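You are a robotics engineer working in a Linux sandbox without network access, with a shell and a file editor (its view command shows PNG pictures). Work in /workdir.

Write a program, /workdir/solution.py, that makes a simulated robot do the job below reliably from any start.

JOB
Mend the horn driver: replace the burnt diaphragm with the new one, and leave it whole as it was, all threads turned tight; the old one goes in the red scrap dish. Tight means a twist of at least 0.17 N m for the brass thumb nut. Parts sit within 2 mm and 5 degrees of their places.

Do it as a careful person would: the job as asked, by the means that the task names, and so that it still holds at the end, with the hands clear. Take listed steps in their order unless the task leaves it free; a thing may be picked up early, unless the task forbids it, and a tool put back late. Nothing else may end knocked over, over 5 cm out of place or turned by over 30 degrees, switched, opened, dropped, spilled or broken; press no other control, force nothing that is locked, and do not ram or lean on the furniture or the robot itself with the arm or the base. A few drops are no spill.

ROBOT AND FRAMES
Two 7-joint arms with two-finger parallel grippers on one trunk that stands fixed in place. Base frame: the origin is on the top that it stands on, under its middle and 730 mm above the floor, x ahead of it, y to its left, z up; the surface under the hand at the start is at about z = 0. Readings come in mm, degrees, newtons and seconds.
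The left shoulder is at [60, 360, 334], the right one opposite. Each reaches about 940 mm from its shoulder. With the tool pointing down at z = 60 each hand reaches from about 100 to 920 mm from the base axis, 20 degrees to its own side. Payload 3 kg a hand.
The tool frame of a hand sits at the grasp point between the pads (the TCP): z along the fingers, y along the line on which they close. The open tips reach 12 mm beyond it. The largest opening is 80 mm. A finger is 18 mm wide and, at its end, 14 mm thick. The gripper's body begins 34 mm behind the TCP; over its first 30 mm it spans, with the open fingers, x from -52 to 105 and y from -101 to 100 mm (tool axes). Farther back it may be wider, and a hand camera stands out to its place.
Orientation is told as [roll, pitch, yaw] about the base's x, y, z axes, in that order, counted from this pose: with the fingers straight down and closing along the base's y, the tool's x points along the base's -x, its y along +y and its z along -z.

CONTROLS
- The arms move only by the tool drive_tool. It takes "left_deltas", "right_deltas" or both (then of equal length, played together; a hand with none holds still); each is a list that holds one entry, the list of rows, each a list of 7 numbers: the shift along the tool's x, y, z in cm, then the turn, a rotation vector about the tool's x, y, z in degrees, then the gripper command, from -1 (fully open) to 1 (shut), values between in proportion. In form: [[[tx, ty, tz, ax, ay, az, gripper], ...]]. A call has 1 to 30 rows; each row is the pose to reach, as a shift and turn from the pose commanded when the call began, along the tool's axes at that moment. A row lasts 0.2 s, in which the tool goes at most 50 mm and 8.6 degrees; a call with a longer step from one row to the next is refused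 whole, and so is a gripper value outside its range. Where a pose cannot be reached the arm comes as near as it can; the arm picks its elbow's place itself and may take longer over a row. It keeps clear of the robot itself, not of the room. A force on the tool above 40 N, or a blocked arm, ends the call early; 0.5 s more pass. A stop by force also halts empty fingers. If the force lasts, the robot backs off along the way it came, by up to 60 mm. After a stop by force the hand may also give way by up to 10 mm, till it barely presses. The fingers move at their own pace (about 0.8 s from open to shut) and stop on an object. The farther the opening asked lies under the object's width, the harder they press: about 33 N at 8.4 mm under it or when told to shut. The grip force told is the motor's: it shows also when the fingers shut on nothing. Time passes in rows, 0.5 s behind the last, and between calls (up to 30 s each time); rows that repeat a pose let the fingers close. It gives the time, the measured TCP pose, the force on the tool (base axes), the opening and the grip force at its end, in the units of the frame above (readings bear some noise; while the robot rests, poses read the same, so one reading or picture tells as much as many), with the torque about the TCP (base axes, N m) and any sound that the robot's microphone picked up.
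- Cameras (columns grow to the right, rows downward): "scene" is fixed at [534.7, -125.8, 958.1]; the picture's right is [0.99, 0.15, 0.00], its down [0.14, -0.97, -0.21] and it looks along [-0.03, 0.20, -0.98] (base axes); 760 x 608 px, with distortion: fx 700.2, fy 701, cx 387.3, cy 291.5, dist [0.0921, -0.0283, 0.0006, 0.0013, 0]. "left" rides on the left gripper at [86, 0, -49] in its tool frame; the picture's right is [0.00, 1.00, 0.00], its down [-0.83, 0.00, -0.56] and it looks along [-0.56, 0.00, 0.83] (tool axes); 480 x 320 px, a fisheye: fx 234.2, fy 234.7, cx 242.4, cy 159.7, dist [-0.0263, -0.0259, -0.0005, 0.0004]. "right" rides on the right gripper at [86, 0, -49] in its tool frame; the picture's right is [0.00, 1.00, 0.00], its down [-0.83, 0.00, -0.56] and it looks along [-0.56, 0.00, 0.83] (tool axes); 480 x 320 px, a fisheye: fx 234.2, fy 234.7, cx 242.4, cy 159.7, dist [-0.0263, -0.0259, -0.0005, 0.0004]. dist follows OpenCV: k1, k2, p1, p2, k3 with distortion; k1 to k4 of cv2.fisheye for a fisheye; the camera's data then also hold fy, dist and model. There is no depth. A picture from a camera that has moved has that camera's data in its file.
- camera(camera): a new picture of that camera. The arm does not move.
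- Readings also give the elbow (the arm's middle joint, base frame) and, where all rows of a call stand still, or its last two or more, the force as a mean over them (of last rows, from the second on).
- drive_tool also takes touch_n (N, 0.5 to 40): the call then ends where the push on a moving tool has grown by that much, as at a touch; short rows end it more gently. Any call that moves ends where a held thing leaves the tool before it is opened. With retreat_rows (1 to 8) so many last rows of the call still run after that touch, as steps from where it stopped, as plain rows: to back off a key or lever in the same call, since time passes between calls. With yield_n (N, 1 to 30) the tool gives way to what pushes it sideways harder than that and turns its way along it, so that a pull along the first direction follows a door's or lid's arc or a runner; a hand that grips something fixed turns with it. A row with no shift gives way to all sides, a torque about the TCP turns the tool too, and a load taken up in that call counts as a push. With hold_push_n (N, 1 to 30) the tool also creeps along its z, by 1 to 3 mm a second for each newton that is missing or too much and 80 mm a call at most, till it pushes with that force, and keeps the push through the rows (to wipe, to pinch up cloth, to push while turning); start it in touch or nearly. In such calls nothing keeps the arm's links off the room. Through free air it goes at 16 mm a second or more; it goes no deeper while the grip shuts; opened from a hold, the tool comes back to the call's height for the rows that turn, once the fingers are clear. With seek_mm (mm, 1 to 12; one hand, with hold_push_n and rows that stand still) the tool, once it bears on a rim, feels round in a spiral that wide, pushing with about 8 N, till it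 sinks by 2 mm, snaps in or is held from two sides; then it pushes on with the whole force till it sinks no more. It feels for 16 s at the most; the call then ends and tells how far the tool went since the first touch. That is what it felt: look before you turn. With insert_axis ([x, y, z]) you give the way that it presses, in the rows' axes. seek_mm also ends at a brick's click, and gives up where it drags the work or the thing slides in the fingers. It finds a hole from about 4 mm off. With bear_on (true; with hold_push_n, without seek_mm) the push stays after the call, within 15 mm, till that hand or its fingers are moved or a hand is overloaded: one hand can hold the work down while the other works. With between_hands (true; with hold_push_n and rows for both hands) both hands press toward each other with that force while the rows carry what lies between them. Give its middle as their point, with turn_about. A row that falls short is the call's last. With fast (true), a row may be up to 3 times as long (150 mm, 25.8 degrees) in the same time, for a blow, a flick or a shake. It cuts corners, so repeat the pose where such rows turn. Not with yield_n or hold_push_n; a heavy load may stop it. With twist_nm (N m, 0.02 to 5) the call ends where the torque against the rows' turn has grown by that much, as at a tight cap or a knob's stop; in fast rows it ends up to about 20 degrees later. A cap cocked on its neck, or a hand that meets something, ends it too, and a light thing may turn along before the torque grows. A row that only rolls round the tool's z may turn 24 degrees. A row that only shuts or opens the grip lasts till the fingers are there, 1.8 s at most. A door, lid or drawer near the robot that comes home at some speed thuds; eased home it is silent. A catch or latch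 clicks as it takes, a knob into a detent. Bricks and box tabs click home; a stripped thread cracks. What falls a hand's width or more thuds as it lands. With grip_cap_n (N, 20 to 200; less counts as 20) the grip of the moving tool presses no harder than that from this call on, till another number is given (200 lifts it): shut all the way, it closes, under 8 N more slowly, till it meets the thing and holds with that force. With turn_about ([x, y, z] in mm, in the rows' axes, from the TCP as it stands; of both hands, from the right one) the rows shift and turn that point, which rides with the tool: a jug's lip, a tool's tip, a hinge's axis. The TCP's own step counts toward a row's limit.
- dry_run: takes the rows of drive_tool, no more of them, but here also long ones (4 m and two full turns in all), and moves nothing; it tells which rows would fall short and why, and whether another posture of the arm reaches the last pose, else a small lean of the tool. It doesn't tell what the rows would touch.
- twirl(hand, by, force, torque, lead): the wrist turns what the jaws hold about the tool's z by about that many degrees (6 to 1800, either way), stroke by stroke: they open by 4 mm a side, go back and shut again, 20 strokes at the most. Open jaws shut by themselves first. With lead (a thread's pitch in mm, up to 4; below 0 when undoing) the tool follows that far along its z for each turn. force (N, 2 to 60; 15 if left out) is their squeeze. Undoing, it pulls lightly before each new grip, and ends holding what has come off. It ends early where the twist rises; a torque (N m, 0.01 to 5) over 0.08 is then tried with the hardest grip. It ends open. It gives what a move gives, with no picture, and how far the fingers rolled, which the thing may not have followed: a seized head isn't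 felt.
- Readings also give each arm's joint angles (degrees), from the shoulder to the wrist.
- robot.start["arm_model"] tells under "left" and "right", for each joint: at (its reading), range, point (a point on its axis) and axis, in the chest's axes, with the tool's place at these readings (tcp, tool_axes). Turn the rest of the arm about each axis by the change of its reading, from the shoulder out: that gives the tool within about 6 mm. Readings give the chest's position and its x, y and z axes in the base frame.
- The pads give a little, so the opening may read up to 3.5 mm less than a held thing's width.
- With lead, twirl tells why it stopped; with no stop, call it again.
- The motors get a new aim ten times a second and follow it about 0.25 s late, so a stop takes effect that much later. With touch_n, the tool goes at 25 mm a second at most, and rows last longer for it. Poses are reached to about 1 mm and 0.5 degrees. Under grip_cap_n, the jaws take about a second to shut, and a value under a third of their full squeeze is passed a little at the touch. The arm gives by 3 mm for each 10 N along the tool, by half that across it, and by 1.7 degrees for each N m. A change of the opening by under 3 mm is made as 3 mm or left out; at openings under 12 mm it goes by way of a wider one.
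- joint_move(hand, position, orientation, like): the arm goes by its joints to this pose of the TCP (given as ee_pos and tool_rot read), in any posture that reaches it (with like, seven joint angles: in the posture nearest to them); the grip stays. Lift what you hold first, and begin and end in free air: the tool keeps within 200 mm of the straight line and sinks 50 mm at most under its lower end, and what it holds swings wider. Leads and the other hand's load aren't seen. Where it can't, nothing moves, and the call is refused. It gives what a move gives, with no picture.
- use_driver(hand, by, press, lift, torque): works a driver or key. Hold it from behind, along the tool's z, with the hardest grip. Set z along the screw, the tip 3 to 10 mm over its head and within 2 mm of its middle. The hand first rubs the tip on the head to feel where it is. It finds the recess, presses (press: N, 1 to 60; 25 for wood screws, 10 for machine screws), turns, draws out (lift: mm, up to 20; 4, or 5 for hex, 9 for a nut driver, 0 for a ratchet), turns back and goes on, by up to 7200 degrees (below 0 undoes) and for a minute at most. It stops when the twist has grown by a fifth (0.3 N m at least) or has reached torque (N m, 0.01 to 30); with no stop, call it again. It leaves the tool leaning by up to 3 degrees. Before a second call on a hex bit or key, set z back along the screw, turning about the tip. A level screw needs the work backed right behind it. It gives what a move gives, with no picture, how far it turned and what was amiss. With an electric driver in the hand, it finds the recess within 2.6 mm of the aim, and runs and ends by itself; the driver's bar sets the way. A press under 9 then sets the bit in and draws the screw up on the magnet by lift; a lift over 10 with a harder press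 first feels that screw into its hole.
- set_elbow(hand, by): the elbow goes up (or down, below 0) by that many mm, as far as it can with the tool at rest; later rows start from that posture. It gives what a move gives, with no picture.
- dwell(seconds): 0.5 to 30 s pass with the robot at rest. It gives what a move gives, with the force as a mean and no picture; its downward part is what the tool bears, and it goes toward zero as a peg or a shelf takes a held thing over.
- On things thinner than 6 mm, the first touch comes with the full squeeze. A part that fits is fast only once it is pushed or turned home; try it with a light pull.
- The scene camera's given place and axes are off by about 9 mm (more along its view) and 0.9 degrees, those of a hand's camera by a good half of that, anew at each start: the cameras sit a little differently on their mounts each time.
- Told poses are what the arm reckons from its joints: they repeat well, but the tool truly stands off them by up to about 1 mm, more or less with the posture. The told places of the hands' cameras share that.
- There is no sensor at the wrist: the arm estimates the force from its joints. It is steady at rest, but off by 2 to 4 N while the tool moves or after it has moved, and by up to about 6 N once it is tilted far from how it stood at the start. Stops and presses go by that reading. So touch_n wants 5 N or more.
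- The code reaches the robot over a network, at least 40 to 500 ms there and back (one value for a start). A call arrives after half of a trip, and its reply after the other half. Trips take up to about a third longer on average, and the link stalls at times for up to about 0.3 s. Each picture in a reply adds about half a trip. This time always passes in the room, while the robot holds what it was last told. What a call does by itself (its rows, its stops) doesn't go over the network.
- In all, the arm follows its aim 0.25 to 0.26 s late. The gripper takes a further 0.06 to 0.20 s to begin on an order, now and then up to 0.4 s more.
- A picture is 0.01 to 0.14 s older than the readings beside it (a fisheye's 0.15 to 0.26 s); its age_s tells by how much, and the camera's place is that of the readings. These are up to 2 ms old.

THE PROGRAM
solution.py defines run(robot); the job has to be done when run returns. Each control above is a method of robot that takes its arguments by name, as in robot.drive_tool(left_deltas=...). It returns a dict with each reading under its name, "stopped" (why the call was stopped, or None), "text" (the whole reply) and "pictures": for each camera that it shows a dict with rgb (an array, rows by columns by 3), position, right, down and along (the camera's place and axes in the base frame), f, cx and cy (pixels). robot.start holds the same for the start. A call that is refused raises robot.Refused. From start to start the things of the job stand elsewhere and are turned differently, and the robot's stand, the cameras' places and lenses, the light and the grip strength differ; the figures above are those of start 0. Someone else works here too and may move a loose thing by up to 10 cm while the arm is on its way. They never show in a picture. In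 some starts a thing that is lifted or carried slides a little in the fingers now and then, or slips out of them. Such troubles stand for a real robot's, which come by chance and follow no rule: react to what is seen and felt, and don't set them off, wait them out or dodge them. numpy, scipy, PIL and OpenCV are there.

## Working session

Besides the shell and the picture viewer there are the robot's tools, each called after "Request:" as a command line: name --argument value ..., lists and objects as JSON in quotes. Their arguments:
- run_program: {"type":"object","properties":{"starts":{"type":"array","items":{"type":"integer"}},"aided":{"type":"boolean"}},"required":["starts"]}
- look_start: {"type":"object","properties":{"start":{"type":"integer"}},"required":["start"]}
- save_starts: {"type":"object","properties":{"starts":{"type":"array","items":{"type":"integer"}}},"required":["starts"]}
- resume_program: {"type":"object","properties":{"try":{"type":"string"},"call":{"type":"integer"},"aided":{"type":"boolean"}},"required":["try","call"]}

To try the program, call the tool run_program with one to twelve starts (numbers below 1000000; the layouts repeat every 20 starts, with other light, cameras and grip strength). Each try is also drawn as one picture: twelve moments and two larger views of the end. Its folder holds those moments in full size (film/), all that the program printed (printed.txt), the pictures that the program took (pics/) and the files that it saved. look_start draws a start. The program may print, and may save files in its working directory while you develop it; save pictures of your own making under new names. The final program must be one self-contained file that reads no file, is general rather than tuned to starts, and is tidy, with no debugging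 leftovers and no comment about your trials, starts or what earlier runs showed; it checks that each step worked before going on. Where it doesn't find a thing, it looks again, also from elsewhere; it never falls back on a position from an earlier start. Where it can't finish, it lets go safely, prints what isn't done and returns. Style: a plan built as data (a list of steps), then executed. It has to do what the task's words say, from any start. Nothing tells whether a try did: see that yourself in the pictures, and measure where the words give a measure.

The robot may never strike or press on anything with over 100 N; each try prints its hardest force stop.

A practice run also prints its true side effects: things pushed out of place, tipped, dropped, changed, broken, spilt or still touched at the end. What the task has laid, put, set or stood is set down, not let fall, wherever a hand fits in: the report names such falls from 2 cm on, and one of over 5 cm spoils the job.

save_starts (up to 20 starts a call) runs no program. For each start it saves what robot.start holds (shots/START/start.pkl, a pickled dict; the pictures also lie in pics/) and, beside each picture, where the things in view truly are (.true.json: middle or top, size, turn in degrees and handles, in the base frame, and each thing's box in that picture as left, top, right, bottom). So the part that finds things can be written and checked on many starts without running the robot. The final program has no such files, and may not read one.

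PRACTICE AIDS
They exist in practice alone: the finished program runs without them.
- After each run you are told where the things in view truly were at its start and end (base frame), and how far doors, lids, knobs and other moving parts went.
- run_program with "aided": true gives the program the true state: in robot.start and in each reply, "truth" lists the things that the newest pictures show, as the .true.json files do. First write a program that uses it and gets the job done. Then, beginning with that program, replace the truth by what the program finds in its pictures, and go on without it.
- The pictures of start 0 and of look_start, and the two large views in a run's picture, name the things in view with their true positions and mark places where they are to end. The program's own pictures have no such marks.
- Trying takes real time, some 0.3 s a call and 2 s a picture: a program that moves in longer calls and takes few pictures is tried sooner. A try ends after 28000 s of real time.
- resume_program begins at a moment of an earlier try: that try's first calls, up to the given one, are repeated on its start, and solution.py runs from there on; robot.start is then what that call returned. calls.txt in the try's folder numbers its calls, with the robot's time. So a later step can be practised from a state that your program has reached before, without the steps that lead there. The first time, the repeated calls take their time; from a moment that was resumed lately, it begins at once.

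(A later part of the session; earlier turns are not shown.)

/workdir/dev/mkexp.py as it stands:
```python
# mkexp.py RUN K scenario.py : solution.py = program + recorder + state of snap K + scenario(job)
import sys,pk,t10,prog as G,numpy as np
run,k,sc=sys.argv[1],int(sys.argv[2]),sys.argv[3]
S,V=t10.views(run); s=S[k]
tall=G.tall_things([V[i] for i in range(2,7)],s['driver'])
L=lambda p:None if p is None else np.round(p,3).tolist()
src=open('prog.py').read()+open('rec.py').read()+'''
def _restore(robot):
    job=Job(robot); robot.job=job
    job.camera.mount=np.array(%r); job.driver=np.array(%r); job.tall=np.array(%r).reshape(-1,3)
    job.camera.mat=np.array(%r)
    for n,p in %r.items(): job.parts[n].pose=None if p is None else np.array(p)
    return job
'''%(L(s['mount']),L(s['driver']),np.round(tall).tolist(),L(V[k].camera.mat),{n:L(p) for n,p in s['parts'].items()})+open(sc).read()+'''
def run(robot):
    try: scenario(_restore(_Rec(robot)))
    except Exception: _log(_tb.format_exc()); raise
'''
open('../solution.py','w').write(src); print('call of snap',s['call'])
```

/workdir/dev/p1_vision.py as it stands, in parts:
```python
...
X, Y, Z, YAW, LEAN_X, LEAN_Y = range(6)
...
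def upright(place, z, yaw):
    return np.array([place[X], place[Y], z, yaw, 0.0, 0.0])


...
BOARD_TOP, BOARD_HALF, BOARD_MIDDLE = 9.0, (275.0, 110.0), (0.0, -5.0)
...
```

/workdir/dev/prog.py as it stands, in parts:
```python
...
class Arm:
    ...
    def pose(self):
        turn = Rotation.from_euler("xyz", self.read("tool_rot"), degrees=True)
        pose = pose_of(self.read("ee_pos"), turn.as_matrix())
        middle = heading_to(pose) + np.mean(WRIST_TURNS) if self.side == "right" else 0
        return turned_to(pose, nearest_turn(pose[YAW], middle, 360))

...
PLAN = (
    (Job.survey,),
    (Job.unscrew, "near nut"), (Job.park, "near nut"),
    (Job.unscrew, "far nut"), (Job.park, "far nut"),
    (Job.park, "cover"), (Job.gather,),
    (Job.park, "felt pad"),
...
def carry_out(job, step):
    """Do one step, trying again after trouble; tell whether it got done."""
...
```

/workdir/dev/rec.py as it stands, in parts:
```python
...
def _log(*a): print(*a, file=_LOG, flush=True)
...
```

Request:
resume_program --try "026_start300" --call 403 --aided true

```text
start 300: the program ran to its end; ended at 1167 s after 87 calls; force stops 1, the hardest at 40 N; side effects: none; picture: runs/027_start300/film.png
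truly, at the start (base frame, mm): new diaphragm middle [563.0, 27.0, 18.0], turned -121.0 degrees; driver cover middle [417.0, 7.0, 67.0], turned 45.0 degrees; brass thumb nut middle [390.0, -21.0, 86.0], turned 45.0 degrees; brass thumb nut middle [445.0, 35.0, 86.0], turned 45.0 degrees; red scrap dish top [575.0, 158.0, 13.0], turned 45.0 degrees; red scrap dish middle [575.0, 158.0, 20.0], turned 45.0 degrees; horn driver leaflet middle [293.0, 289.0, 133.0], turned 41.0 degrees; orange cloth middle [492.0, 518.0, 19.0], its own corners [[582.0, 475.0, 1.0], [563.0, 558.0, 1.0], [448.0, 513.0, 23.0], [507.0, 464.0, 1.0]], 22% lying open; horn driver magnet middle [417.0, 7.0, 51.0], turned 45.0 degrees
truly, at the end (base frame, mm): new diaphragm middle [419.0, 5.0, 58.0], turned 135.0 degrees; driver cover middle [418.0, 6.0, 67.0], turned 45.0 degrees; brass thumb nut middle [391.0, -22.0, 86.0], turned -38.0 degrees; brass thumb nut middle [446.0, 33.0, 86.0], turned -79.0 degrees; burnt diaphragm middle [577.0, 158.0, 22.0], turned 45.0 degrees; red scrap dish top [576.0, 156.0, 13.0], turned 45.0 degrees; horn driver magnet middle [418.0, 6.0, 51.0], turned 45.0 degrees; driver repair board middle [422.0, 2.0, 8.0], turned 45.0 degrees; red scrap dish middle [576.0, 156.0, 20.0], turned 45.0 degrees; horn driver leaflet middle [293.0, 289.0, 133.0], turned 41.0 degrees; orange cloth middle [492.0, 518.0, 19.0], its own corners [[582.0, 475.0, 1.0], [563.0, 558.0, 1.0], [448.0, 513.0, 23.0], [507.0, 464.0, 1.0]], 22% lying open
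near nut true -35.0 [391.1 -21.6  79.5  45.5   0.    0. ]
near nut turn 2 twist 0.04 true yaw -35.0
near nut turn 3 twist 0.38 true yaw -36.0
near nut turn 4 twist 0.27 true yaw -36.0
near nut turn 6 twist 0.14 true yaw -36.0
near nut turn 8 twist 0.17 true yaw -36.0
near nut turn 10 twist 0.37 true yaw -37.0
near nut turn 12 twist 0.19 true yaw -37.0
near nut turn 12 twist 0.13 true yaw -37.0
far nut true -76.0 [446.   33.6  79.5  45.3   0.    0. ]
far nut turn 2 twist 0.28 true yaw -77.0
far nut turn 3 twist 0.08 true yaw -77.0
far nut turn 4 twist 0.21 true yaw -77.0
far nut turn 6 twist 0.35 true yaw -77.0
far nut turn 8 twist 0.13 true yaw -77.0
far nut turn 10 twist 0.04 true yaw -78.0
far nut turn 12 twist 0.22 true yaw -78.0
far nut turn 12 twist 0.22 true yaw -79.0
```

```bash
cd /workdir/runs; sed -n '/===== unscrew far/,$p' 025_start215/log.txt | grep -n 'PIC\|!!!\|=====\|DROP\|FOUND' | head -24 | cut -c1-200; grep '^7[2-7] ' 025_start215/log.txt | cut -c1-220; echo; grep 'PIC\|!!!\|=====\|DROP\|FOUND' 025_start212/log.txt | head -24 | cut -c1-200;  grep '^\(3[7-9]\|4[0-2]\) ' 025_start212/log.txt | cut -c1-220; cat ../dev/stress.py
```

```text
1:===== unscrew far nut real 374
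3:53 PIC 13 unscrew>_find>find>search>views_of>look>snap
5:55 PIC 14 unscrew>_find>find>search>views_of>look>snap
6:    FOUND s=0.94 c=0.99 far nut  [444.7, 35.2, 79.3, 44.7, 0.0, 0.0] | err [-0.3, 0.2, 0.3] true [445.0, 35.0, 86.0] yaw 45.0 tilt 0
9:58 PIC 15 unscrew>reach_for>snap
24:===== park far nut real 607
26:#### DROP far nut [18.8, -15.2, 134.7]
29:!!!!! park far nut: the far nut slipped out of the fingers
32:77 PIC 16 park>_find>find>search>views_of>look>snap
34:79 PIC 17 park>_find>find>search>views_of>look>snap
35:    FOUND s=0.63 c=0.69 far nut  [449.0, 11.5, 65.9, 176.6, -15.1, 70.8] | err [1.5, 0.9, 0.0] true [454.0, 12.0, 68.0] yaw 107.0 tilt 90
39:83 PIC 18 park>take>reach_for>snap
42:!!!!! park far nut: the fingers met something on the way to the far nut
46:89 PIC 19 park>_find>find>search>views_of>look>snap
48:91 PIC 20 park>_find>find>search>views_of>look>snap
49:    FOUND s=0.67 c=1.00 far nut  [447.2, 10.4, 67.7, 176.6, -27.2, 86.0] | err [-0.1, 0.5, -0.3] true [454.0, 12.0, 68.0] yaw 107.0 tilt 90
53:95 PIC 21 park>take>reach_for>snap
56:!!!!! park far nut: the fingers met something on the way to the far nut
60:101 PIC 22 park>_find>find>search>views_of>look>snap
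62:103 PIC 23 park>_find>find>search>views_of>look>snap
63:    FOUND s=0.67 c=0.97 far nut  [447.2, 10.6, 67.3, 176.6, -26.2, 86.0] | err [-0.1, 0.6, -0.7] true [454.0, 12.0, 68.0] yaw 107.0 tilt 90
66:106 PIC 24 park>take>reach_for>snap
69:!!!!! park far nut: the fingers met something on the way to the far nut
74:113 PIC 25 park>_find>find>search>views_of>look>snap
72 t 209.1 park>lay_aside>bare_places>look_before>look>rise>_move>move>move 3  [444.4, 35.7, 135.4] [0.2, 0.0, -129.3] F [-0.9, 0.6, -0.8] T [0.03, -0.2, -0.06] op 23.8 21.8 j [123, -58, 55, -148]  
73 t 211.1 park>lay_aside>bare_places>look_before>look>travel>_move 7  [438.0, -8.5, 135.3] [0.0, -0.1, 176.5] F [-1.1, -0.6, 1.9] T [0.04, -0.24, -0.02] op 34.6 0.1 j [131, -50, 46, -100]  
74 t 213.5 park>lay_aside>bare_places>look_before>look>travel>_move>jaws 1  [437.9, -8.4, 135.4] [0.0, -0.1, 176.6] F [-0.6, -0.3, 1.5] T [0.01, -0.22, -0.01] op 0.0 12.6 j [131, -50, 46, -100]  
75 t 214.8 recover>jaws 1  [437.8, -8.4, 135.4] [0.0, -0.1, 176.6] F [-0.5, -0.4, 1.6] T [0.02, -0.21, -0.01] op 11.9 0.0 j [131, -50, 46, -100]  
76 t 216.0 park>_find>find>search>views_of>look>travel>_move>move>move 3  [409.1, -0.4, 135.2] [-0.1, 0.2, 164.8] F [0.6, 0.3, 0.8] T [0.11, 0.03, 0.03] op 79.9 0.1 j [134, -47, 43, -86]  
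77 PIC 16 park>_find>find>search>views_of>look>snap

===== survey real 0
5 PIC 0 survey
7 PIC 1 survey>look>snap
9 PIC 2 survey>look>snap
11 PIC 3 survey>look>snap
13 PIC 4 survey>look>snap
15 PIC 5 survey>look>snap
17 PIC 6 survey>look>snap
===== unscrew near nut real 53
19 PIC 7 unscrew>_find>find>search>views_of>look>snap
21 PIC 8 unscrew>_find>find>search>views_of>look>snap
    FOUND s=0.96 c=1.00 near nut  [389.2, -20.5, 79.7, 44.9, 0.0, 0.0] | err [-0.8, 0.5, 0.7] true [390.0, -21.0, 86.0] yaw 45.0 tilt 0
24 PIC 9 unscrew>reach_for>snap
===== park near nut real 320
#### DROP near nut [-42.4, -3.8, 134.3]
!!!!! park near nut: the near nut slipped out of the fingers
42 PIC 10 park>_find>find>search>views_of>look>snap
44 PIC 11 park>_find>find>search>views_of>look>snap
46 PIC 12 park>_find>find>search>likely_places>look>snap
48 PIC 13 park>_find>find>search>views_of>look>snap
50 PIC 14 park>_find>find>search>views_of>look>snap
53 PIC 15 park>_find>find>search>likely_places>look>snap
55 PIC 16 park>_find>find>search>views_of>look>snap
57 PIC 17 park>_find>find>search>views_of>look>snap
37 t 102.3 park>lay_aside>bare_places>look_before>look>rise>_move>move>move 3  [388.7, -20.4, 134.8] [0.1, 0.0, -129.3] F [-1.3, 1.4, -1.1] T [-0.14, -0.09, 0.0] op 23.8 18.0 j [143, -3, 29, -183]  
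38 t 103.8 park>lay_aside>bare_places>look_before>look>travel>_move 4  [389.5, -40.8, 135.3] [0.1, 0.0, -160.2] F [-0.7, -1.6, 0.5] T [0.08, 0.02, 0.04] op 34.8 0.0 j [146, -2, 29, -154]  
39 t 105.8 park>lay_aside>bare_places>look_before>look>travel>_move>jaws 1  [389.4, -40.7, 135.3] [0.1, 0.0, -160.0] F [-0.5, -1.7, 0.5] T [0.09, 0.04, 0.04] op 0.0 23.5 j [146, -2, 29, -155]  
40 t 106.9 recover>jaws 1  [389.4, -40.7, 135.2] [0.1, 0.0, -160.0] F [-0.5, -1.7, 0.5] T [0.09, 0.03, 0.03] op 12.0 0.0 j [146, -2, 29, -155]  
41 t 108.8 park>_find>find>search>views_of>look>travel>_move>move>move 6  [360.3, -33.0, 134.9] [0.1, 0.1, 164.6] F [-0.1, -0.4, -0.6] T [0.14, 0.12, 0.15] op 79.9 0.1 j [148, -1, 28, -116]  
42 PIC 10 park>_find>find>search>views_of>look>snap


# ======== development stress test: lets carried parts fall at random
_move0 = Job.move; _rng = None
def _move(self, pose, **o):
    global _rng
    if _rng is None: _rng = np.random.default_rng(int(abs(self.robot.start['pictures']['scene']['rgb'][::7, ::7].astype(int).sum())) + _SEED)
    aim = self.arm.aim; d = np.linalg.norm((pose - aim)[:3])
    if self.held is not None and 'touch_n' not in o and d > 35 and max(pose[Z], aim[Z]) < 150 and _rng.random() < _P:
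        change = pose - aim
        n = int(max(d / o.get('step', 30), (abs(change[YAW]) + tilt_of(change)) / 8)) + 2
        poses = [*np.linspace(aim, pose, n)[1:], pose][:26]
        k = int(_rng.integers(len(poses)))
        if _rng.random() < 0.5: k = int(np.argmin([apart(p, self.driver) for p in poses]))
        poses = (poses + [poses[-1]] * 3)[:k + 4]
        wide = 2 * self.held.kind.radius + 10
        _log('#### DROP', self.held.name, _r(to_local(self.driver, poses[k][:3])))
        self.arm.drive([(p, self.arm.asked_opening if i < k else wide) for i, p in enumerate(poses)])
        self.arm.jaws(0)
        self.check_held()
    return _move0(self, pose, **o)
Job.move = _move
```

```bash
cd /workdir/dev; cat > x7.py <<'E'
def scenario(job):
    near,far=job.parts['near nut'],job.parts['far nut']
    far.fallen=far.dropped=True; job.jolted=True
    far.pose=upright(job.arm.pose,job.driver[Z]+BOARD_TOP,job.arm.pose[YAW])
    for step in PLAN[4:8]:
        if not carry_out(job,step): break
    for t in job.robot.truth: _log(t['name'],t.get('centre'),t.get('yaw'),t.get('tilt'))
E
python3 mkexp.py 025_start215 16 x7.py
```

```text
call of snap 77
```

Request:
resume_program --try "025_start215" --call 75 --aided true

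```text
start 215: the program ran to its end; ended at 618 s after 181 calls; force stops 0; side effects: none; picture: runs/028_start215/film.png
truly, at the start (base frame, mm): new diaphragm middle [637.0, 49.0, 13.0], turned 77.0 degrees; driver cover middle [417.0, 7.0, 67.0], turned 45.0 degrees; brass thumb nut middle [390.0, -21.0, 86.0], turned 45.0 degrees; brass thumb nut middle [445.0, 35.0, 86.0], turned 45.0 degrees; red scrap dish top [511.0, 152.0, 13.0], turned -143.0 degrees; horn driver magnet middle [417.0, 7.0, 51.0], turned 45.0 degrees; driver repair board middle [421.0, 3.0, 8.0], turned 45.0 degrees; red scrap dish middle [511.0, 152.0, 20.0], turned -143.0 degrees; orange cloth middle [492.0, 518.0, 19.0], its own corners [[582.0, 475.0, 1.0], [563.0, 558.0, 1.0], [448.0, 513.0, 23.0], [507.0, 464.0, 1.0]], 22% lying open; horn driver leaflet middle [238.0, 261.0, 133.0], turned 36.0 degrees
truly, at the end (base frame, mm): new diaphragm middle [637.0, 48.0, 10.0], turned 79.0 degrees; felt pad middle [349.0, -99.0, 15.0], turned 52.0 degrees; driver cover middle [283.0, -54.0, 21.0], turned 46.0 degrees; brass thumb nut middle [367.0, -164.0, 16.0], turned -61.0 degrees; brass thumb nut middle [410.0, -133.0, 16.0], turned -80.0 degrees; burnt diaphragm middle [412.0, 7.0, 58.0], turned 45.0 degrees; red scrap dish top [506.0, 152.0, 13.0], turned -143.0 degrees; horn driver magnet middle [412.0, 7.0, 51.0], turned 45.0 degrees; driver repair board middle [416.0, 3.0, 8.0], turned 45.0 degrees; red scrap dish middle [506.0, 152.0, 20.0], turned -143.0 degrees; horn driver leaflet middle [238.0, 261.0, 133.0], turned 36.0 degrees; orange cloth middle [492.0, 518.0, 19.0], its own corners [[582.0, 475.0, 1.0], [563.0, 558.0, 1.0], [448.0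, 513.0, 23.0], [507.0, 464.0, 1.0]], 22% lying open
park far nut: the fingers met something on the way to the far nut
park far nut: the fingers met something on the way to the far nut
gather: the fingers met something on the way to the far nut
gather: the fingers met something on the way to the far nut
gather: the fingers met something on the way to the far nut
gather: the fingers met something on the way to the far nut
gather: the hand did not get where it was sent
gather: the hand did not get where it was sent
gather: the hand did not get where it was sent
```

```bash
cd /workdir/runs; grep 'reach_for\|!!!\|=====\|FOUND\|STOP\|REACHED' 028_start215/log.txt | grep -v PIC | cut -c1-250 | head -90; ls 028_start215
```

```text
===== park far nut real 485
    FOUND s=0.60 c=0.69 far nut  [448.2, 11.8, 66.4, 176.6, -13.2, 73.6] | err [0.9, 1.0, 0.2] true [454.0, 12.0, 68.0] yaw 107.0 tilt 90
5 t 232.3 park>take>reach_for>travel>move>move 20  [475.1, 17.0, 135.7] [14.2, -31.0, 163.6] F [-2.4, 0.6, 0.4] T [-0.09, -0.22, 0.03] op 39.9 0.0 j [97, -30, 84, -106]  
6 t 233.6 park>take>reach_for>travel>move>move 3  [476.4, 17.1, 135.2] [7.6, -36.5, 177.1] F [-1.5, -1.4, 1.1] T [0.08, -0.18, 0.0] op 39.9 0.0 j [93, -31, 88, -118]  
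7 t 236.0 park>take>reach_for>travel>move>move 9 {'touch_n': 10} [476.5, 16.9, 95.5] [7.6, -36.5, 177.0] F [-0.5, -0.9, 0.7] T [-0.06, -0.1, 0.09] op 39.9 0.1 j [93, -33, 86, -119]  
9 t 238.0 park>take>reach_for>move>move 7 {'touch_n': 8} [467.9, 16.0, 84.9] [7.6, -36.5, 177.0] F [-2.3, -0.3, 1.6] T [0.04, -0.22, 0.1] op 39.9 0.0 j [95, -34, 84, -118] STOP stopped in row 6 (right hand): the force on the tool changed by as much a
10 t 239.7 park>take>reach_for>move>move 11 {'touch_n': 6} [467.9, 15.1, 81.1] [7.7, -36.4, 177.4] F [-1.9, -0.2, 0.9] T [0.03, -0.23, 0.06] op 39.9 0.0 j [95, -34, 84, -118] STOP stopped in row 5 (right hand): the force on the tool changed by as muc
!!!!! park far nut: the fingers met something on the way to the far nut
    FOUND s=0.63 c=0.98 far nut  [447.3, 10.7, 67.3, 176.6, -26.5, 85.5] | err [0.0, 0.8, -0.6] true [454.0, 12.0, 68.0] yaw 107.0 tilt 90
17 t 264.4 park>take>reach_for>travel>move>move 20  [465.5, 17.0, 136.1] [7.1, -21.5, 178.2] F [-1.2, -0.5, 0.3] T [0.02, -0.01, 0.03] op 40.3 0.0 j [106, -41, 77, -111]  
18 t 265.2 park>take>reach_for>travel>move>move 1  [465.4, 17.0, 136.1] [7.2, -21.4, 178.0] F [-1.1, -0.5, 0.4] T [0.02, -0.01, 0.04] op 40.3 0.0 j [106, -41, 77, -111]  
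19 t 267.7 park>take>reach_for>travel>move>move 9 {'touch_n': 10} [465.3, 16.9, 96.3] [7.2, -21.4, 178.0] F [-1.7, -0.9, 1.5] T [0.08, -0.18, 0.17] op 40.3 0.0 j [106, -43, 74, -111]  
21 t 269.5 park>take>reach_for>move>move 7 {'touch_n': 8} [462.8, 16.0, 90.2] [7.1, -21.5, 178.0] F [-1.1, -0.2, 3.5] T [0.15, -0.22, 0.09] op 40.3 0.0 j [107, -44, 73, -110] STOP stopped in row 5 (right hand): the force on the tool changed by as muc
22 t 270.9 park>take>reach_for>move>move 16 {'touch_n': 6} [462.9, 16.2, 90.2] [7.1, -21.5, 178.0] F [-1.2, 0.3, 2.0] T [0.03, -0.11, 0.13] op 40.3 0.0 j [107, -44, 73, -110] STOP stopped in row 4 (right hand): the force on the tool changed by as muc
!!!!! park far nut: the fingers met something on the way to the far nut
    FOUND s=0.57 c=1.00 far nut  [447.0, 10.6, 67.5, 176.6, -26.7, 86.1] | err [-0.3, 0.7, -0.5] true [454.0, 12.0, 68.0] yaw 107.0 tilt 90
===== park cover real 616
    FOUND s=0.83 c=1.00 cover  [417.3, 8.2, 55.3, 45.0, 0.0, 0.0] | err [0.3, 0.2, 0.3] true [417.0, 8.0, 67.0] yaw 46.0 tilt 0
33 t 296.0 park>take>reach_for>travel>move>move 2  [417.5, 8.2, 134.8] [-0.1, -0.1, 45.5] F [-0.1, 0.6, -0.1] T [0.0, -0.07, 0.13] op 71.9 0.1 j [133, -33, 37, 24]  
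34 t 298.2 park>take>reach_for>travel>move>move 8 {'touch_n': 10} [417.2, 7.8, 100.6] [-0.1, -0.1, 45.5] F [0.0, -0.3, 0.6] T [0.08, -0.07, 0.15] op 69.0 0.1 j [133, -39, 34, 28]  
36 t 300.4 park>take>reach_for>move>move 7 {'touch_n': 8} [417.6, 8.2, 78.6] [-0.1, -0.1, 45.5] F [0.5, -0.6, 0.9] T [0.06, -0.03, 0.01] op 69.0 0.1 j [132, -42, 33, 30]  
37 t 302.2 park>take>reach_for>move>move 6 {'touch_n': 6} [417.2, 8.2, 73.0] [-0.1, -0.1, 45.5] F [0.0, -1.0, 1.0] T [0.08, -0.11, -0.03] op 69.0 0.0 j [132, -43, 32, 30]  
    REACHED cover  [417.2, 8.2, 55.3, 45.0, 0.0, 0.0] | err [0.2, 0.2, 0.3] true [417.0, 8.0, 67.0] yaw 46.0 tilt 0
45 t 321.5 park>lay_aside>set_down>move>move 20 {'touch_n': 6} [287.1, -52.5, 27.5] [-0.2, -0.2, 46.0] F [-1.0, -1.2, 0.3] T [0.18, -0.23, 0.09] op 54.1 23.5 j [152, -59, 15, 51] STOP stopped in row 20 (right hand): the force on the tool changed by a
    FOUND s=0.94 c=1.00 cover  [287.1, -52.5, 9.3, 46.4, 0.0, 0.0] | err [0.1, 0.5, 0.3] true [287.0, -53.0, 21.0] yaw 46.0 tilt 0
===== gather real 708
    FOUND s=0.73 c=0.97 far nut  [447.3, 10.2, 68.2, 176.6, -26.6, 86.2] | err [-0.0, 0.2, 0.2] true [454.0, 12.0, 68.0] yaw 107.0 tilt 90
58 t 358.4 gather>park>take>reach_for>travel>move>move 18  [455.8, 11.7, 134.8] [0.0, 0.1, 179.9] F [-0.5, 0.6, 1.5] T [0.02, -0.12, -0.07] op 40.3 0.0 j [126, -46, 46, -106]  
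59 t 360.8 gather>park>take>reach_for>travel>move>move 9 {'touch_n': 10} [456.1, 11.9, 95.1] [0.0, 0.1, 179.8] F [-0.1, 0.6, 0.4] T [-0.07, -0.12, 0.17] op 40.3 0.0 j [125, -51, 43, -102]  
61 t 362.4 gather>park>take>reach_for>move>move 7 {'touch_n': 8} [456.1, 11.8, 89.2] [0.0, 0.2, 179.8] F [-0.5, -0.2, 0.8] T [0.06, -0.04, 0.02] op 40.3 0.0 j [125, -52, 42, -102] STOP stopped in row 4 (right hand): the force on the tool changed by a
62 t 364.6 gather>park>take>reach_for>move>move 15 {'touch_n': 6} [455.9, 12.5, 80.1] [0.1, 0.1, 179.7] F [2.2, 0.3, -1.3] T [-0.15, -0.09, -0.02] op 40.3 0.0 j [124, -53, 42, -101] STOP stopped in row 8 (right hand): the force on the tool changed by
!!!!! gather: the fingers met something on the way to the far nut
    FOUND s=0.77 c=0.98 far nut  [447.1, 10.4, 67.6, 176.6, -26.6, 86.7] | err [-0.2, 0.5, -0.5] true [454.0, 12.0, 68.0] yaw 107.0 tilt 90
69 t 376.1 gather>park>take>reach_for>travel>move>move 11  [478.1, 19.7, 136.1] [-1.9, 45.4, 14.5] F [-3.8, -1.0, 1.1] T [-0.02, -0.17, 0.03] op 40.3 0.0 j [83, -4, 96, 31]  
70 t 378.7 gather>park>take>reach_for>travel>move>move 10 {'touch_n': 10} [477.7, 19.2, 92.2] [-1.8, 45.4, 14.5] F [-3.0, -0.7, 1.6] T [0.09, -0.27, 0.26] op 40.3 0.1 j [82, -7, 92, 30]  
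72 t 380.9 gather>park>take>reach_for>move>move 7 {'touch_n': 8} [468.2, 16.1, 81.8] [-1.4, 45.2, 14.4] F [-2.2, -1.4, 1.5] T [0.06, -0.22, 0.18] op 40.3 0.0 j [86, -6, 89, 30] STOP stopped in row 7 (right hand): the force on the tool changed by as m
73 t 382.3 gather>park>take>reach_for>move>move 11 {'touch_n': 6} [468.2, 16.3, 81.5] [-1.5, 45.1, 14.4] F [-2.0, -1.2, 1.0] T [0.02, -0.15, 0.14] op 40.3 0.3 j [86, -6, 89, 30] STOP stopped in row 4 (right hand): the force on the tool changed by as 
!!!!! gather: the fingers met something on the way to the far nut
    FOUND s=0.86 c=1.00 far nut  [447.3, 10.3, 67.6, 176.6, -26.0, 85.7] | err [-0.0, 0.3, -0.3] true [454.0, 12.0, 68.0] yaw 107.0 tilt 90
81 t 400.7 gather>park>take>reach_for>travel>move>move 20  [466.8, 18.3, 135.2] [5.7, -19.7, -179.3] F [-1.4, 0.3, -0.2] T [0.06, -0.1, -0.08] op 39.9 0.1 j [108, -37, 72, -116]  
82 t 401.9 gather>park>take>reach_for>travel>move>move 3  [467.0, 17.1, 135.0] [1.0, -22.5, -165.0] F [-1.8, -1.7, 0.1] T [0.21, -0.05, 0.01] op 39.9 0.2 j [106, -39, 76, -128]  
83 t 404.4 gather>park>take>reach_for>travel>move>move 9 {'touch_n': 10} [467.0, 16.9, 98.0] [1.0, -22.5, -165.1] F [-1.5, -0.4, 0.4] T [-0.02, -0.24, 0.11] op 39.9 0.1 j [106, -41, 73, -128]  
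85 t 406.3 gather>park>take>reach_for>move>move 7 {'touch_n': 8} [465.3, 15.3, 87.1] [1.1, -22.1, -165.5] F [2.3, 1.8, -0.4] T [-0.08, -0.23, -0.02] op 40.3 0.7 j [107, -42, 71, -127] STOP stopped in row 5 (right hand): the force on the tool changed 
86 t 407.7 gather>park>take>reach_for>move>move 13 {'touch_n': 6} [464.5, 15.2, 87.3] [0.9, -22.2, -165.4] F [1.1, -0.1, 0.9] T [0.05, -0.2, -0.08] op 39.9 0.1 j [107, -42, 71, -127] STOP stopped in row 4 (right hand): the force on the tool changed b
!!!!! gather: the fingers met something on the way to the far nut
    FOUND s=0.87 c=1.00 far nut  [445.7, 9.9, 67.2, 176.6, -26.4, 85.9] | err [0.4, -0.1, -0.8] true [452.0, 12.0, 68.0] yaw 107.0 tilt 90
93 t 421.1 gather>park>take>reach_for>travel>move>move 11  [475.3, 20.0, 135.4] [-1.9, 45.3, 15.0] F [-3.4, -0.2, 1.8] T [0.01, -0.25, 0.2] op 40.3 0.1 j [83, -8, 96, 33]  
94 t 423.7 gather>park>take>reach_for>travel>move>move 10 {'touch_n': 10} [475.2, 19.7, 91.3] [-1.8, 45.3, 15.0] F [-2.8, -0.8, 0.1] T [-0.08, -0.19, 0.21] op 40.3 0.1 j [83, -9, 92, 32]  
96 t 426.0 gather>park>take>reach_for>move>move 7 {'touch_n': 8} [465.9, 15.4, 78.9] [-1.9, 45.0, 14.5] F [-5.0, 0.7, 0.8] T [-0.1, -0.29, 0.13] op 40.3 0.2 j [86, -9, 89, 32] STOP stopped in row 7 (right hand): the force on the tool changed by as mu
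97 t 427.6 gather>park>take>reach_for>move>move 9 {'touch_n': 6} [465.0, 15.2, 77.6] [-1.8, 45.0, 14.5] F [-1.4, 1.2, 0.4] T [-0.16, -0.03, 0.16] op 40.3 0.2 j [87, -9, 89, 32] STOP stopped in row 5 (right hand): the force on the tool changed by as m
!!!!! gather: the fingers met something on the way to the far nut
    FOUND s=0.67 c=0.99 far nut  [443.7, 9.4, 68.1, 176.6, -28.6, 85.3] | err [0.3, 0.6, 0.1] true [450.0, 11.0, 68.0] yaw 107.0 tilt 90
105 t 457.5 gather>park>take>reach_for>travel>move>move 20  [451.6, 12.7, 135.6] [-0.1, 0.2, -157.7] F [0.2, 1.3, 1.5] T [-0.07, -0.05, 0.08] op 39.9 0.1 j [125, -57, 53, -122]  
106 t 458.6 gather>park>take>reach_for>travel>move>move 2  [451.5, 11.4, 135.9] [-0.1, 0.2, -150.2] F [-0.7, 1.2, 0.8] T [-0.09, -0.01, 0.0] op 39.9 0.0 j [125, -58, 53, -129]  
107 t 460.9 gather>park>take>reach_for>travel>move>move 9 {'touch_n': 10} [451.6, 11.8, 103.8] [-0.1, 0.2, -150.2] F [-0.7, 0.4, 0.9] T [0.07, -0.12, -0.01] op 39.9 0.4 j [125, -61, 51, -127] STOP stopped in row 8 (right hand): the force on the tool 
!!!!! gather: the hand did not get where it was sent
    FOUND s=0.80 c=0.98 far nut  [443.6, 9.6, 67.5, 176.6, -26.4, 85.6] | err [0.2, 0.7, -0.4] true [450.0, 11.0, 68.0] yaw 107.0 tilt 90
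114 t 474.3 gather>park>take>reach_for>travel>move>move 18  [451.4, 12.3, 135.0] [0.0, -0.2, -179.8] F [-1.8, 0.5, 1.4] T [0.04, -0.18, -0.08] op 40.3 0.1 j [126, -52, 50, -102]  
115 t 476.6 gather>park>take>reach_for>travel>move>move 9 {'touch_n': 10} [451.5, 12.8, 104.0] [0.0, -0.3, -179.8] F [-1.2, 0.1, 0.5] T [0.02, -0.12, -0.01] op 40.3 0.6 j [125, -56, 47, -100] STOP stopped in row 9 (right hand): the force on the tool 
!!!!! gather: the hand did not get where it was sent
    FOUND s=0.77 c=0.99 far nut  [443.6, 9.3, 67.9, 176.6, -26.8, 85.9] | err [0.3, 0.3, -0.1] true [450.0, 11.0, 68.0] yaw 107.0 tilt 90
122 t 492.0 gather>park>take>reach_for>travel>move>move 20  [451.9, 12.2, 134.7] [0.0, 0.1, -157.7] F [-1.4, 0.7, -0.7] T [0.08, -0.24, 0.04] op 40.3 0.1 j [125, -56, 52, -122]  
123 t 493.0 gather>park>take>reach_for>travel>move>move 2  [451.7, 11.5, 134.4] [0.0, 0.0, -150.0] F [-1.2, -0.8, 1.3] T [0.16, -0.07, 0.0] op 40.3 0.0 j [125, -57, 53, -130]  
124 t 495.4 gather>park>take>reach_for>travel>move>move 9 {'touch_n': 10} [452.7, 11.8, 103.9] [-0.3, 0.2, -150.2] F [-1.5, 0.6, 0.3] T [-0.08, -0.21, -0.07] op 40.3 0.1 j [125, -60, 50, -128] STOP stopped in row 9 (right hand): the force on the tool
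!!!!! gather: the hand did not get where it was sent
    FOUND s=0.73 c=0.99 far nut  [443.6, 9.6, 67.7, 176.6, -27.7, 85.7] | err [0.2, 0.8, -0.3] true [450.0, 11.0, 68.0] yaw 107.0 tilt 90
131 t 518.2 gather>park>take>reach_for>travel>move>move 20  [462.7, 15.5, 134.5] [7.2, -21.3, 178.7] F [-1.8, -0.2, 0.2] T [0.14, -0.23, 0.02] op 39.9 0.1 j [107, -39, 75, -112]  
132 t 519.0 gather>park>take>reach_for>travel>move>move 1  [462.7, 15.5, 134.5] [7.2, -21.3, 178.6] F [-2.1, 0.4, 1.1] T [0.09, -0.29, 0.08] op 39.9 0.1 j [107, -39, 75, -112]  
133 t 521.5 gather>park>take>reach_for>travel>move>move 9 {'touch_n': 10} [462.7, 15.9, 95.4] [7.2, -21.3, 178.6] F [-2.1, -0.5, -0.8] T [0.04, -0.1, 0.1] op 39.9 0.0 j [107, -42, 72, -112]  
135 t 523.7 gather>park>take>reach_for>move>move 7 {'touch_n': 8} [456.4, 12.5, 75.5] [7.2, -21.1, 178.3] F [2.3, -0.9, -1.2] T [0.18, -0.21, 0.02] op 39.9 0.0 j [108, -43, 70, -111]  
136 t 525.5 gather>park>take>reach_for>move>move 6 {'touch_n': 6} [456.3, 11.7, 70.4] [7.2, -20.9, 178.1] F [5.8, -0.8, -0.7] T [-0.03, -0.27, 0.01] op 39.9 0.2 j [109, -43, 69, -111]  
    REACHED far nut  [443.6, 9.5, 67.7, 176.6, -27.7, 85.7] | err [0.2, 0.6, -0.3] true [450.0, 11.0, 68.0] yaw 107.0 tilt 90
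145 t 549.5 gather>park>lay_aside>set_down>move>move 20 {'touch_n': 6} [403.8, -136.3, 26.1] [0.0, 40.1, -14.9] F [-3.3, 0.1, 1.2] T [-0.15, -0.34, 0.13] op 25.4 20.7 j [130, 0, 52, 37] STOP stopped in row 20 (right hand): the force on the tool chang
    FOUND s=0.94 c=1.00 far nut  [409.8, -133.0, 9.3, -15.0, 0.0, 0.0] | err [-0.2, -0.0, 0.3] true [410.0, -133.0, 16.0] yaw -80.0 tilt 0
===== park felt pad real 1134
    FOUND s=0.88 c=1.00 felt pad  [411.9, 6.6, 63.3, 45.2, 0.0, 0.0] | err [-0.1, -0.4, 0.3] true [412.0, 7.0, 69.0] yaw 45.0 tilt 0
159 t 577.7 park>take>reach_for>travel>move>move 3  [411.4, 5.6, 135.4] [0.1, -0.4, 45.2] F [-1.1, 0.5, 0.8] T [-0.08, -0.02, 0.02] op 60.1 0.1 j [134, 41, 40, -28]  
160 t 579.7 park>take>reach_for>travel>move>move 7 {'touch_n': 10} [411.9, 5.6, 108.5] [0.0, -0.5, 45.2] F [-2.9, 0.1, -0.6] T [-0.02, -0.31, 0.05] op 56.1 0.1 j [133, 45, 37, -30]  
162 t 582.0 park>take>reach_for>move>move 7 {'touch_n': 8} [411.6, 6.1, 87.2] [0.0, -0.4, 45.2] F [-0.6, 0.9, -0.1] T [-0.05, -0.07, -0.02] op 56.1 0.0 j [133, 49, 36, -33]  
163 t 583.8 park>take>reach_for>move>move 6 {'touch_n': 6} [412.3, 6.2, 81.0] [0.1, -0.4, 45.2] F [-2.5, -0.1, 0.3] T [0.07, -0.19, -0.02] op 56.1 0.0 j [132, 50, 36, -33]  
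164 t 584.8 park>take>reach_for>settle>move 2  [411.1, 6.5, 81.2] [0.1, -0.4, 45.2] F [-1.4, 0.0, -1.0] T [0.11, -0.15, -0.03] op 56.1 0.1 j [132, 50, 36, -33]  
165 t 585.8 park>take>reach_for>settle>move 2  [412.3, 7.1, 81.0] [0.1, -0.4, 45.2] F [-1.4, 0.7, -0.4] T [-0.05, -0.17, -0.06] op 56.1 0.0 j [132, 50, 36, -33]  
    REACHED felt pad  [411.9, 6.7, 63.3, 45.2, 0.0, 0.0] | err [-0.1, -0.3, 0.3] true [412.0, 7.0, 69.0] yaw 45.0 tilt 0
173 t 603.8 park>lay_aside>set_down>move>move 20 {'touch_n': 6} [347.7, -99.8, 27.3] [0.0, -0.7, 45.2] F [-2.5, -0.6, 0.9] T [0.05, -0.39, 0.17] op 28.1 20.2 j [150, 66, 18, -51] STOP stopped in row 19 (right hand): the force on the tool changed by a
    FOUND s=0.82 c=1.00 felt pad  [348.7, -99.2, 9.3, 45.2, 0.0, 0.0] | err [-0.3, -0.2, 0.3] true [349.0, -99.0, 15.0] yaw 52.0 tilt 0
calls.txt
film
film.png
log.txt
pics
printed.txt
snaps.pk
solution.py
```

```bash
cd /workdir/dev; cat > x8.py <<'E'
def scenario(job):
    near=job.parts['near nut']
    near.fallen=near.dropped=True; job.jolted=True
    near.pose=upright(job.arm.pose,job.driver[Z]+BOARD_TOP,job.arm.pose[YAW])
    for step in PLAN[2:3]:
        if not carry_out(job,step): break
    for t in job.robot.truth: _log(t['name'],t.get('centre'),t.get('yaw'),t.get('tilt'))
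E
python3 mkexp.py 025_start212 10 x8.py
```

```text
call of snap 42
```

Request:
resume_program --try "025_start212" --call 40 --aided true

```text
start 212: the program ran to its end; ended at 430 s after 126 calls; force stops 0; side effects: none; picture: runs/029_start212/film.png
truly, at the start (base frame, mm): new diaphragm middle [593.0, 3.0, 13.0], turned 78.0 degrees; driver cover middle [417.0, 7.0, 67.0], turned 45.0 degrees; brass thumb nut middle [390.0, -21.0, 86.0], turned 45.0 degrees; brass thumb nut middle [445.0, 35.0, 86.0], turned 45.0 degrees; red scrap dish top [510.0, 149.0, 13.0], turned 129.0 degrees; red scrap dish middle [510.0, 149.0, 20.0], turned 129.0 degrees; horn driver magnet middle [417.0, 7.0, 51.0], turned 45.0 degrees; horn driver leaflet middle [221.0, 213.0, 133.0], turned 36.0 degrees; driver repair board middle [421.0, 3.0, 8.0], turned 45.0 degrees; orange cloth middle [492.0, 518.0, 19.0], its own corners [[582.0, 475.0, 1.0], [563.0, 558.0, 1.0], [448.0, 513.0, 23.0], [507.0, 464.0, 1.0]], 22% lying open
truly, at the end (base frame, mm): new diaphragm middle [593.0, 3.0, 13.0], turned 78.0 degrees; driver cover middle [417.0, 7.0, 67.0], turned 45.0 degrees; brass thumb nut middle [114.0, 6.0, 7.0], turned 4.0 degrees; brass thumb nut middle [445.0, 35.0, 86.0], turned 45.0 degrees; red scrap dish top [510.0, 149.0, 13.0], turned 129.0 degrees; horn driver leaflet middle [218.0, 220.0, 133.0], turned 35.0 degrees; yellow band t-shirt middle [-84.0, -148.0, 35.0], its own corners (two of the hem, then the upper outer ends) [[-24.0, -94.0, 2.0], [-65.0, -160.0, 1.0], [-165.0, -90.0, 1.0], [10.0, -157.0, 3.0]], the middle of its top edge [-186.0, -175.0, 2.0], 17% lying open; horn driver magnet middle [417.0, 7.0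, 51.0], turned 45.0 degrees; driver repair board middle [421.0, 4.0, 8.0], turned 45.0 degrees; orange cloth middle [492.0, 518.0, 19.0], its own corners [[582.0, 475.0, 1.0], [563.0, 558.0, 1.0], [448.0, 513.0, 23.0], [507.0, 464.0, 1.0]], 22% lying open; red scrap dish middle [510.0, 149.0, 20.0], turned 129.0 degrees
park near nut: the near nut was not found
park near nut: the near nut was not found
park near nut: the fingers met something on the way to the near nut
park near nut: the hand did not get where it was sent
park near nut: the hand did not get where it was sent
park near nut: the hand did not get where it was sent
park near nut: the hand did not get where it was sent
park near nut: the hand did not get where it was sent
```

```bash
cd /workdir/runs; grep 'reach_for\|!!!\|=====\|FOUND\|STOP\|REACHED' 029_start212/log.txt | grep -v PIC | cut -c1-250 | head -40; grep PIC 029_start212/log.txt | tail -12; tail -20 029_start212/log.txt | cut -c1-220
```

```text
===== park near nut real 230
!!!!! park near nut: the near nut was not found
!!!!! park near nut: the near nut was not found
    FOUND s=0.84 c=1.00 near nut  [116.1, 6.3, 2.3, 44.9, 5.2, 14.0] | err [-0.2, -0.4, 0.0] true [118.0, 6.0, 9.0] yaw 8.0 tilt 26
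105 t 398.8 park>take>reach_for>travel>move>move 20  [118.4, 5.0, 135.1] [0.3, -0.2, 149.6] F [0.8, -0.6, 1.3] T [0.1, 0.02, -0.01] op 40.1 0.1 j [162, 2, 25, -71]  
106 t 403.5 park>take>reach_for>travel>move>move 20 {'touch_n': 10} [118.3, 5.0, 44.2] [0.3, -0.2, 149.7] F [-0.7, 0.8, 2.4] T [-0.17, 0.01, 0.21] op 40.1 0.1 j [160, -2, 7, -67]  
108 t 405.4 park>take>reach_for>move>move 7 {'touch_n': 8} [118.5, 4.9, 35.0] [-0.2, -0.3, 149.5] F [0.5, 1.1, 1.0] T [-0.17, 0.03, 0.18] op 40.1 0.1 j [159, -3, 5, -66] STOP stopped in row 5 (right hand): the force on the tool changed by as much as 
109 t 407.1 park>take>reach_for>move>move 14 {'touch_n': 6} [118.0, 5.4, 29.9] [0.1, -0.2, 149.7] F [1.4, 0.0, -0.4] T [-0.05, 0.18, 0.14] op 40.1 0.0 j [159, -3, 5, -66] STOP stopped in row 5 (right hand): the force on the tool changed by as much as
!!!!! park near nut: the fingers met something on the way to the near nut
    FOUND s=0.82 c=1.00 near nut  [113.7, 6.6, 0.7, 44.9, 0.0, 0.0] | err [-0.3, 0.6, 0.7] true [114.0, 6.0, 7.0] yaw 4.0 tilt 0
116 t 418.2 park>take>reach_for>travel>move>move 3  [113.6, 6.3, 134.7] [0.0, 0.1, 44.9] F [1.6, 0.0, 0.6] T [0.17, 0.18, 0.04] op 56.2 0.1 j [162, 4, 25, 34]  
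117 t 420.6 park>take>reach_for>travel>move>move 20 {'touch_n': 10} [113.5, 6.5, 103.0] [0.3, 0.0, 45.0] F [2.2, -0.6, 3.1] T [0.18, 0.34, 0.03] op 40.1 0.0 j [162, 0, 18, 36] STOP stopped in row 9 (right hand): the force on the tool changed by as mu
!!!!! park near nut: the hand did not get where it was sent
!!!!! park near nut: the hand did not get where it was sent
!!!!! park near nut: the hand did not get where it was sent
!!!!! park near nut: the hand did not get where it was sent
!!!!! park near nut: the hand did not get where it was sent
87 PIC 40 park>_find>find>search>views_of>look>snap
89 PIC 41 park>_find>find>search>views_of>look>snap
92 PIC 42 park>_find>find>search>likely_places>look>snap
94 PIC 43 park>_find>find>search>views_of>look>snap
96 PIC 44 park>_find>find>search>views_of>look>snap
98 PIC 45 park>_find>find>search>views_of>look>snap
100 PIC 46 park>_find>find>search>views_of>look>snap
102 PIC 47 park>_find>find>search>views_of>look>snap
104 PIC 48 park>_find>find>search>views_of>look>snap
107 PIC 49 park>take>reach_for>snap
113 PIC 50 park>_find>find>search>views_of>look>snap
115 PIC 51 park>_find>find>search>views_of>look>snap
121 t 426.1 recover>jaws 1  [101.8, 10.1, 135.0] [0.0, 0.5, 93.7] F [0.5, 1.1, 0.2] T [0.02, -0.05, 0.17] op 79.9 0.0 j [161, 3, 25, -12]  
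122 t 427.0 park>_find>find>search>views_of>look>travel>move>move 10  [101.8, 10.1, 134.9] [0.0, 0.5, 93.7] F [0.5, 1.2, 0.1] T [0.02, -0.05, 0.17] op 79.9 0.0 j [161, 3, 25, -12]  
!!!!! park near nut: the hand did not get where it was sent
123 t 427.8 recover>jaws 1  [101.8, 10.1, 134.9] [0.0, 0.5, 93.7] F [0.5, 1.2, 0.2] T [0.02, -0.04, 0.17] op 79.9 0.0 j [161, 3, 25, -12]  
124 t 428.7 park>_find>find>search>views_of>look>travel>move>move 10  [101.8, 10.1, 134.9] [0.0, 0.5, 93.7] F [0.5, 1.2, 0.1] T [0.03, -0.05, 0.17] op 79.9 0.0 j [161, 3, 25, -12]  
!!!!! park near nut: the hand did not get where it was sent
125 t 429.5 recover>jaws 1  [101.8, 10.1, 134.9] [0.0, 0.5, 93.7] F [0.5, 1.2, 0.2] T [0.02, -0.05, 0.17] op 79.9 0.1 j [161, 3, 25, -12]  
126 t 430.4 park>_find>find>search>views_of>look>travel>move>move 10  [101.8, 10.1, 134.9] [0.0, 0.5, 93.7] F [0.5, 1.1, 0.2] T [0.04, -0.05, 0.17] op 79.9 0.2 j [161, 3, 25, -12]  
!!!!! park near nut: the hand did not get where it was sent
new diaphragm [593.0, 3.0, 13.0] 78.0 26
driver cover [417.0, 7.0, 67.0] 45.0 0
brass thumb nut [114.0, 6.0, 7.0] 4.0 0
brass thumb nut [445.0, 35.0, 86.0] 45.0 0
red scrap dish None 129.0 None
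horn driver leaflet [218.0, 218.0, 133.0] 36.0 0
horn driver magnet [417.0, 7.0, 51.0] 45.0 0
yellow band t-shirt [-84.0, -148.0, 35.0] None None
driver repair board [421.0, 4.0, 8.0] 45.0 0
orange cloth [492.0, 518.0, 19.0] None None
red scrap dish [510.0, 149.0, 20.0] 129.0 0
```

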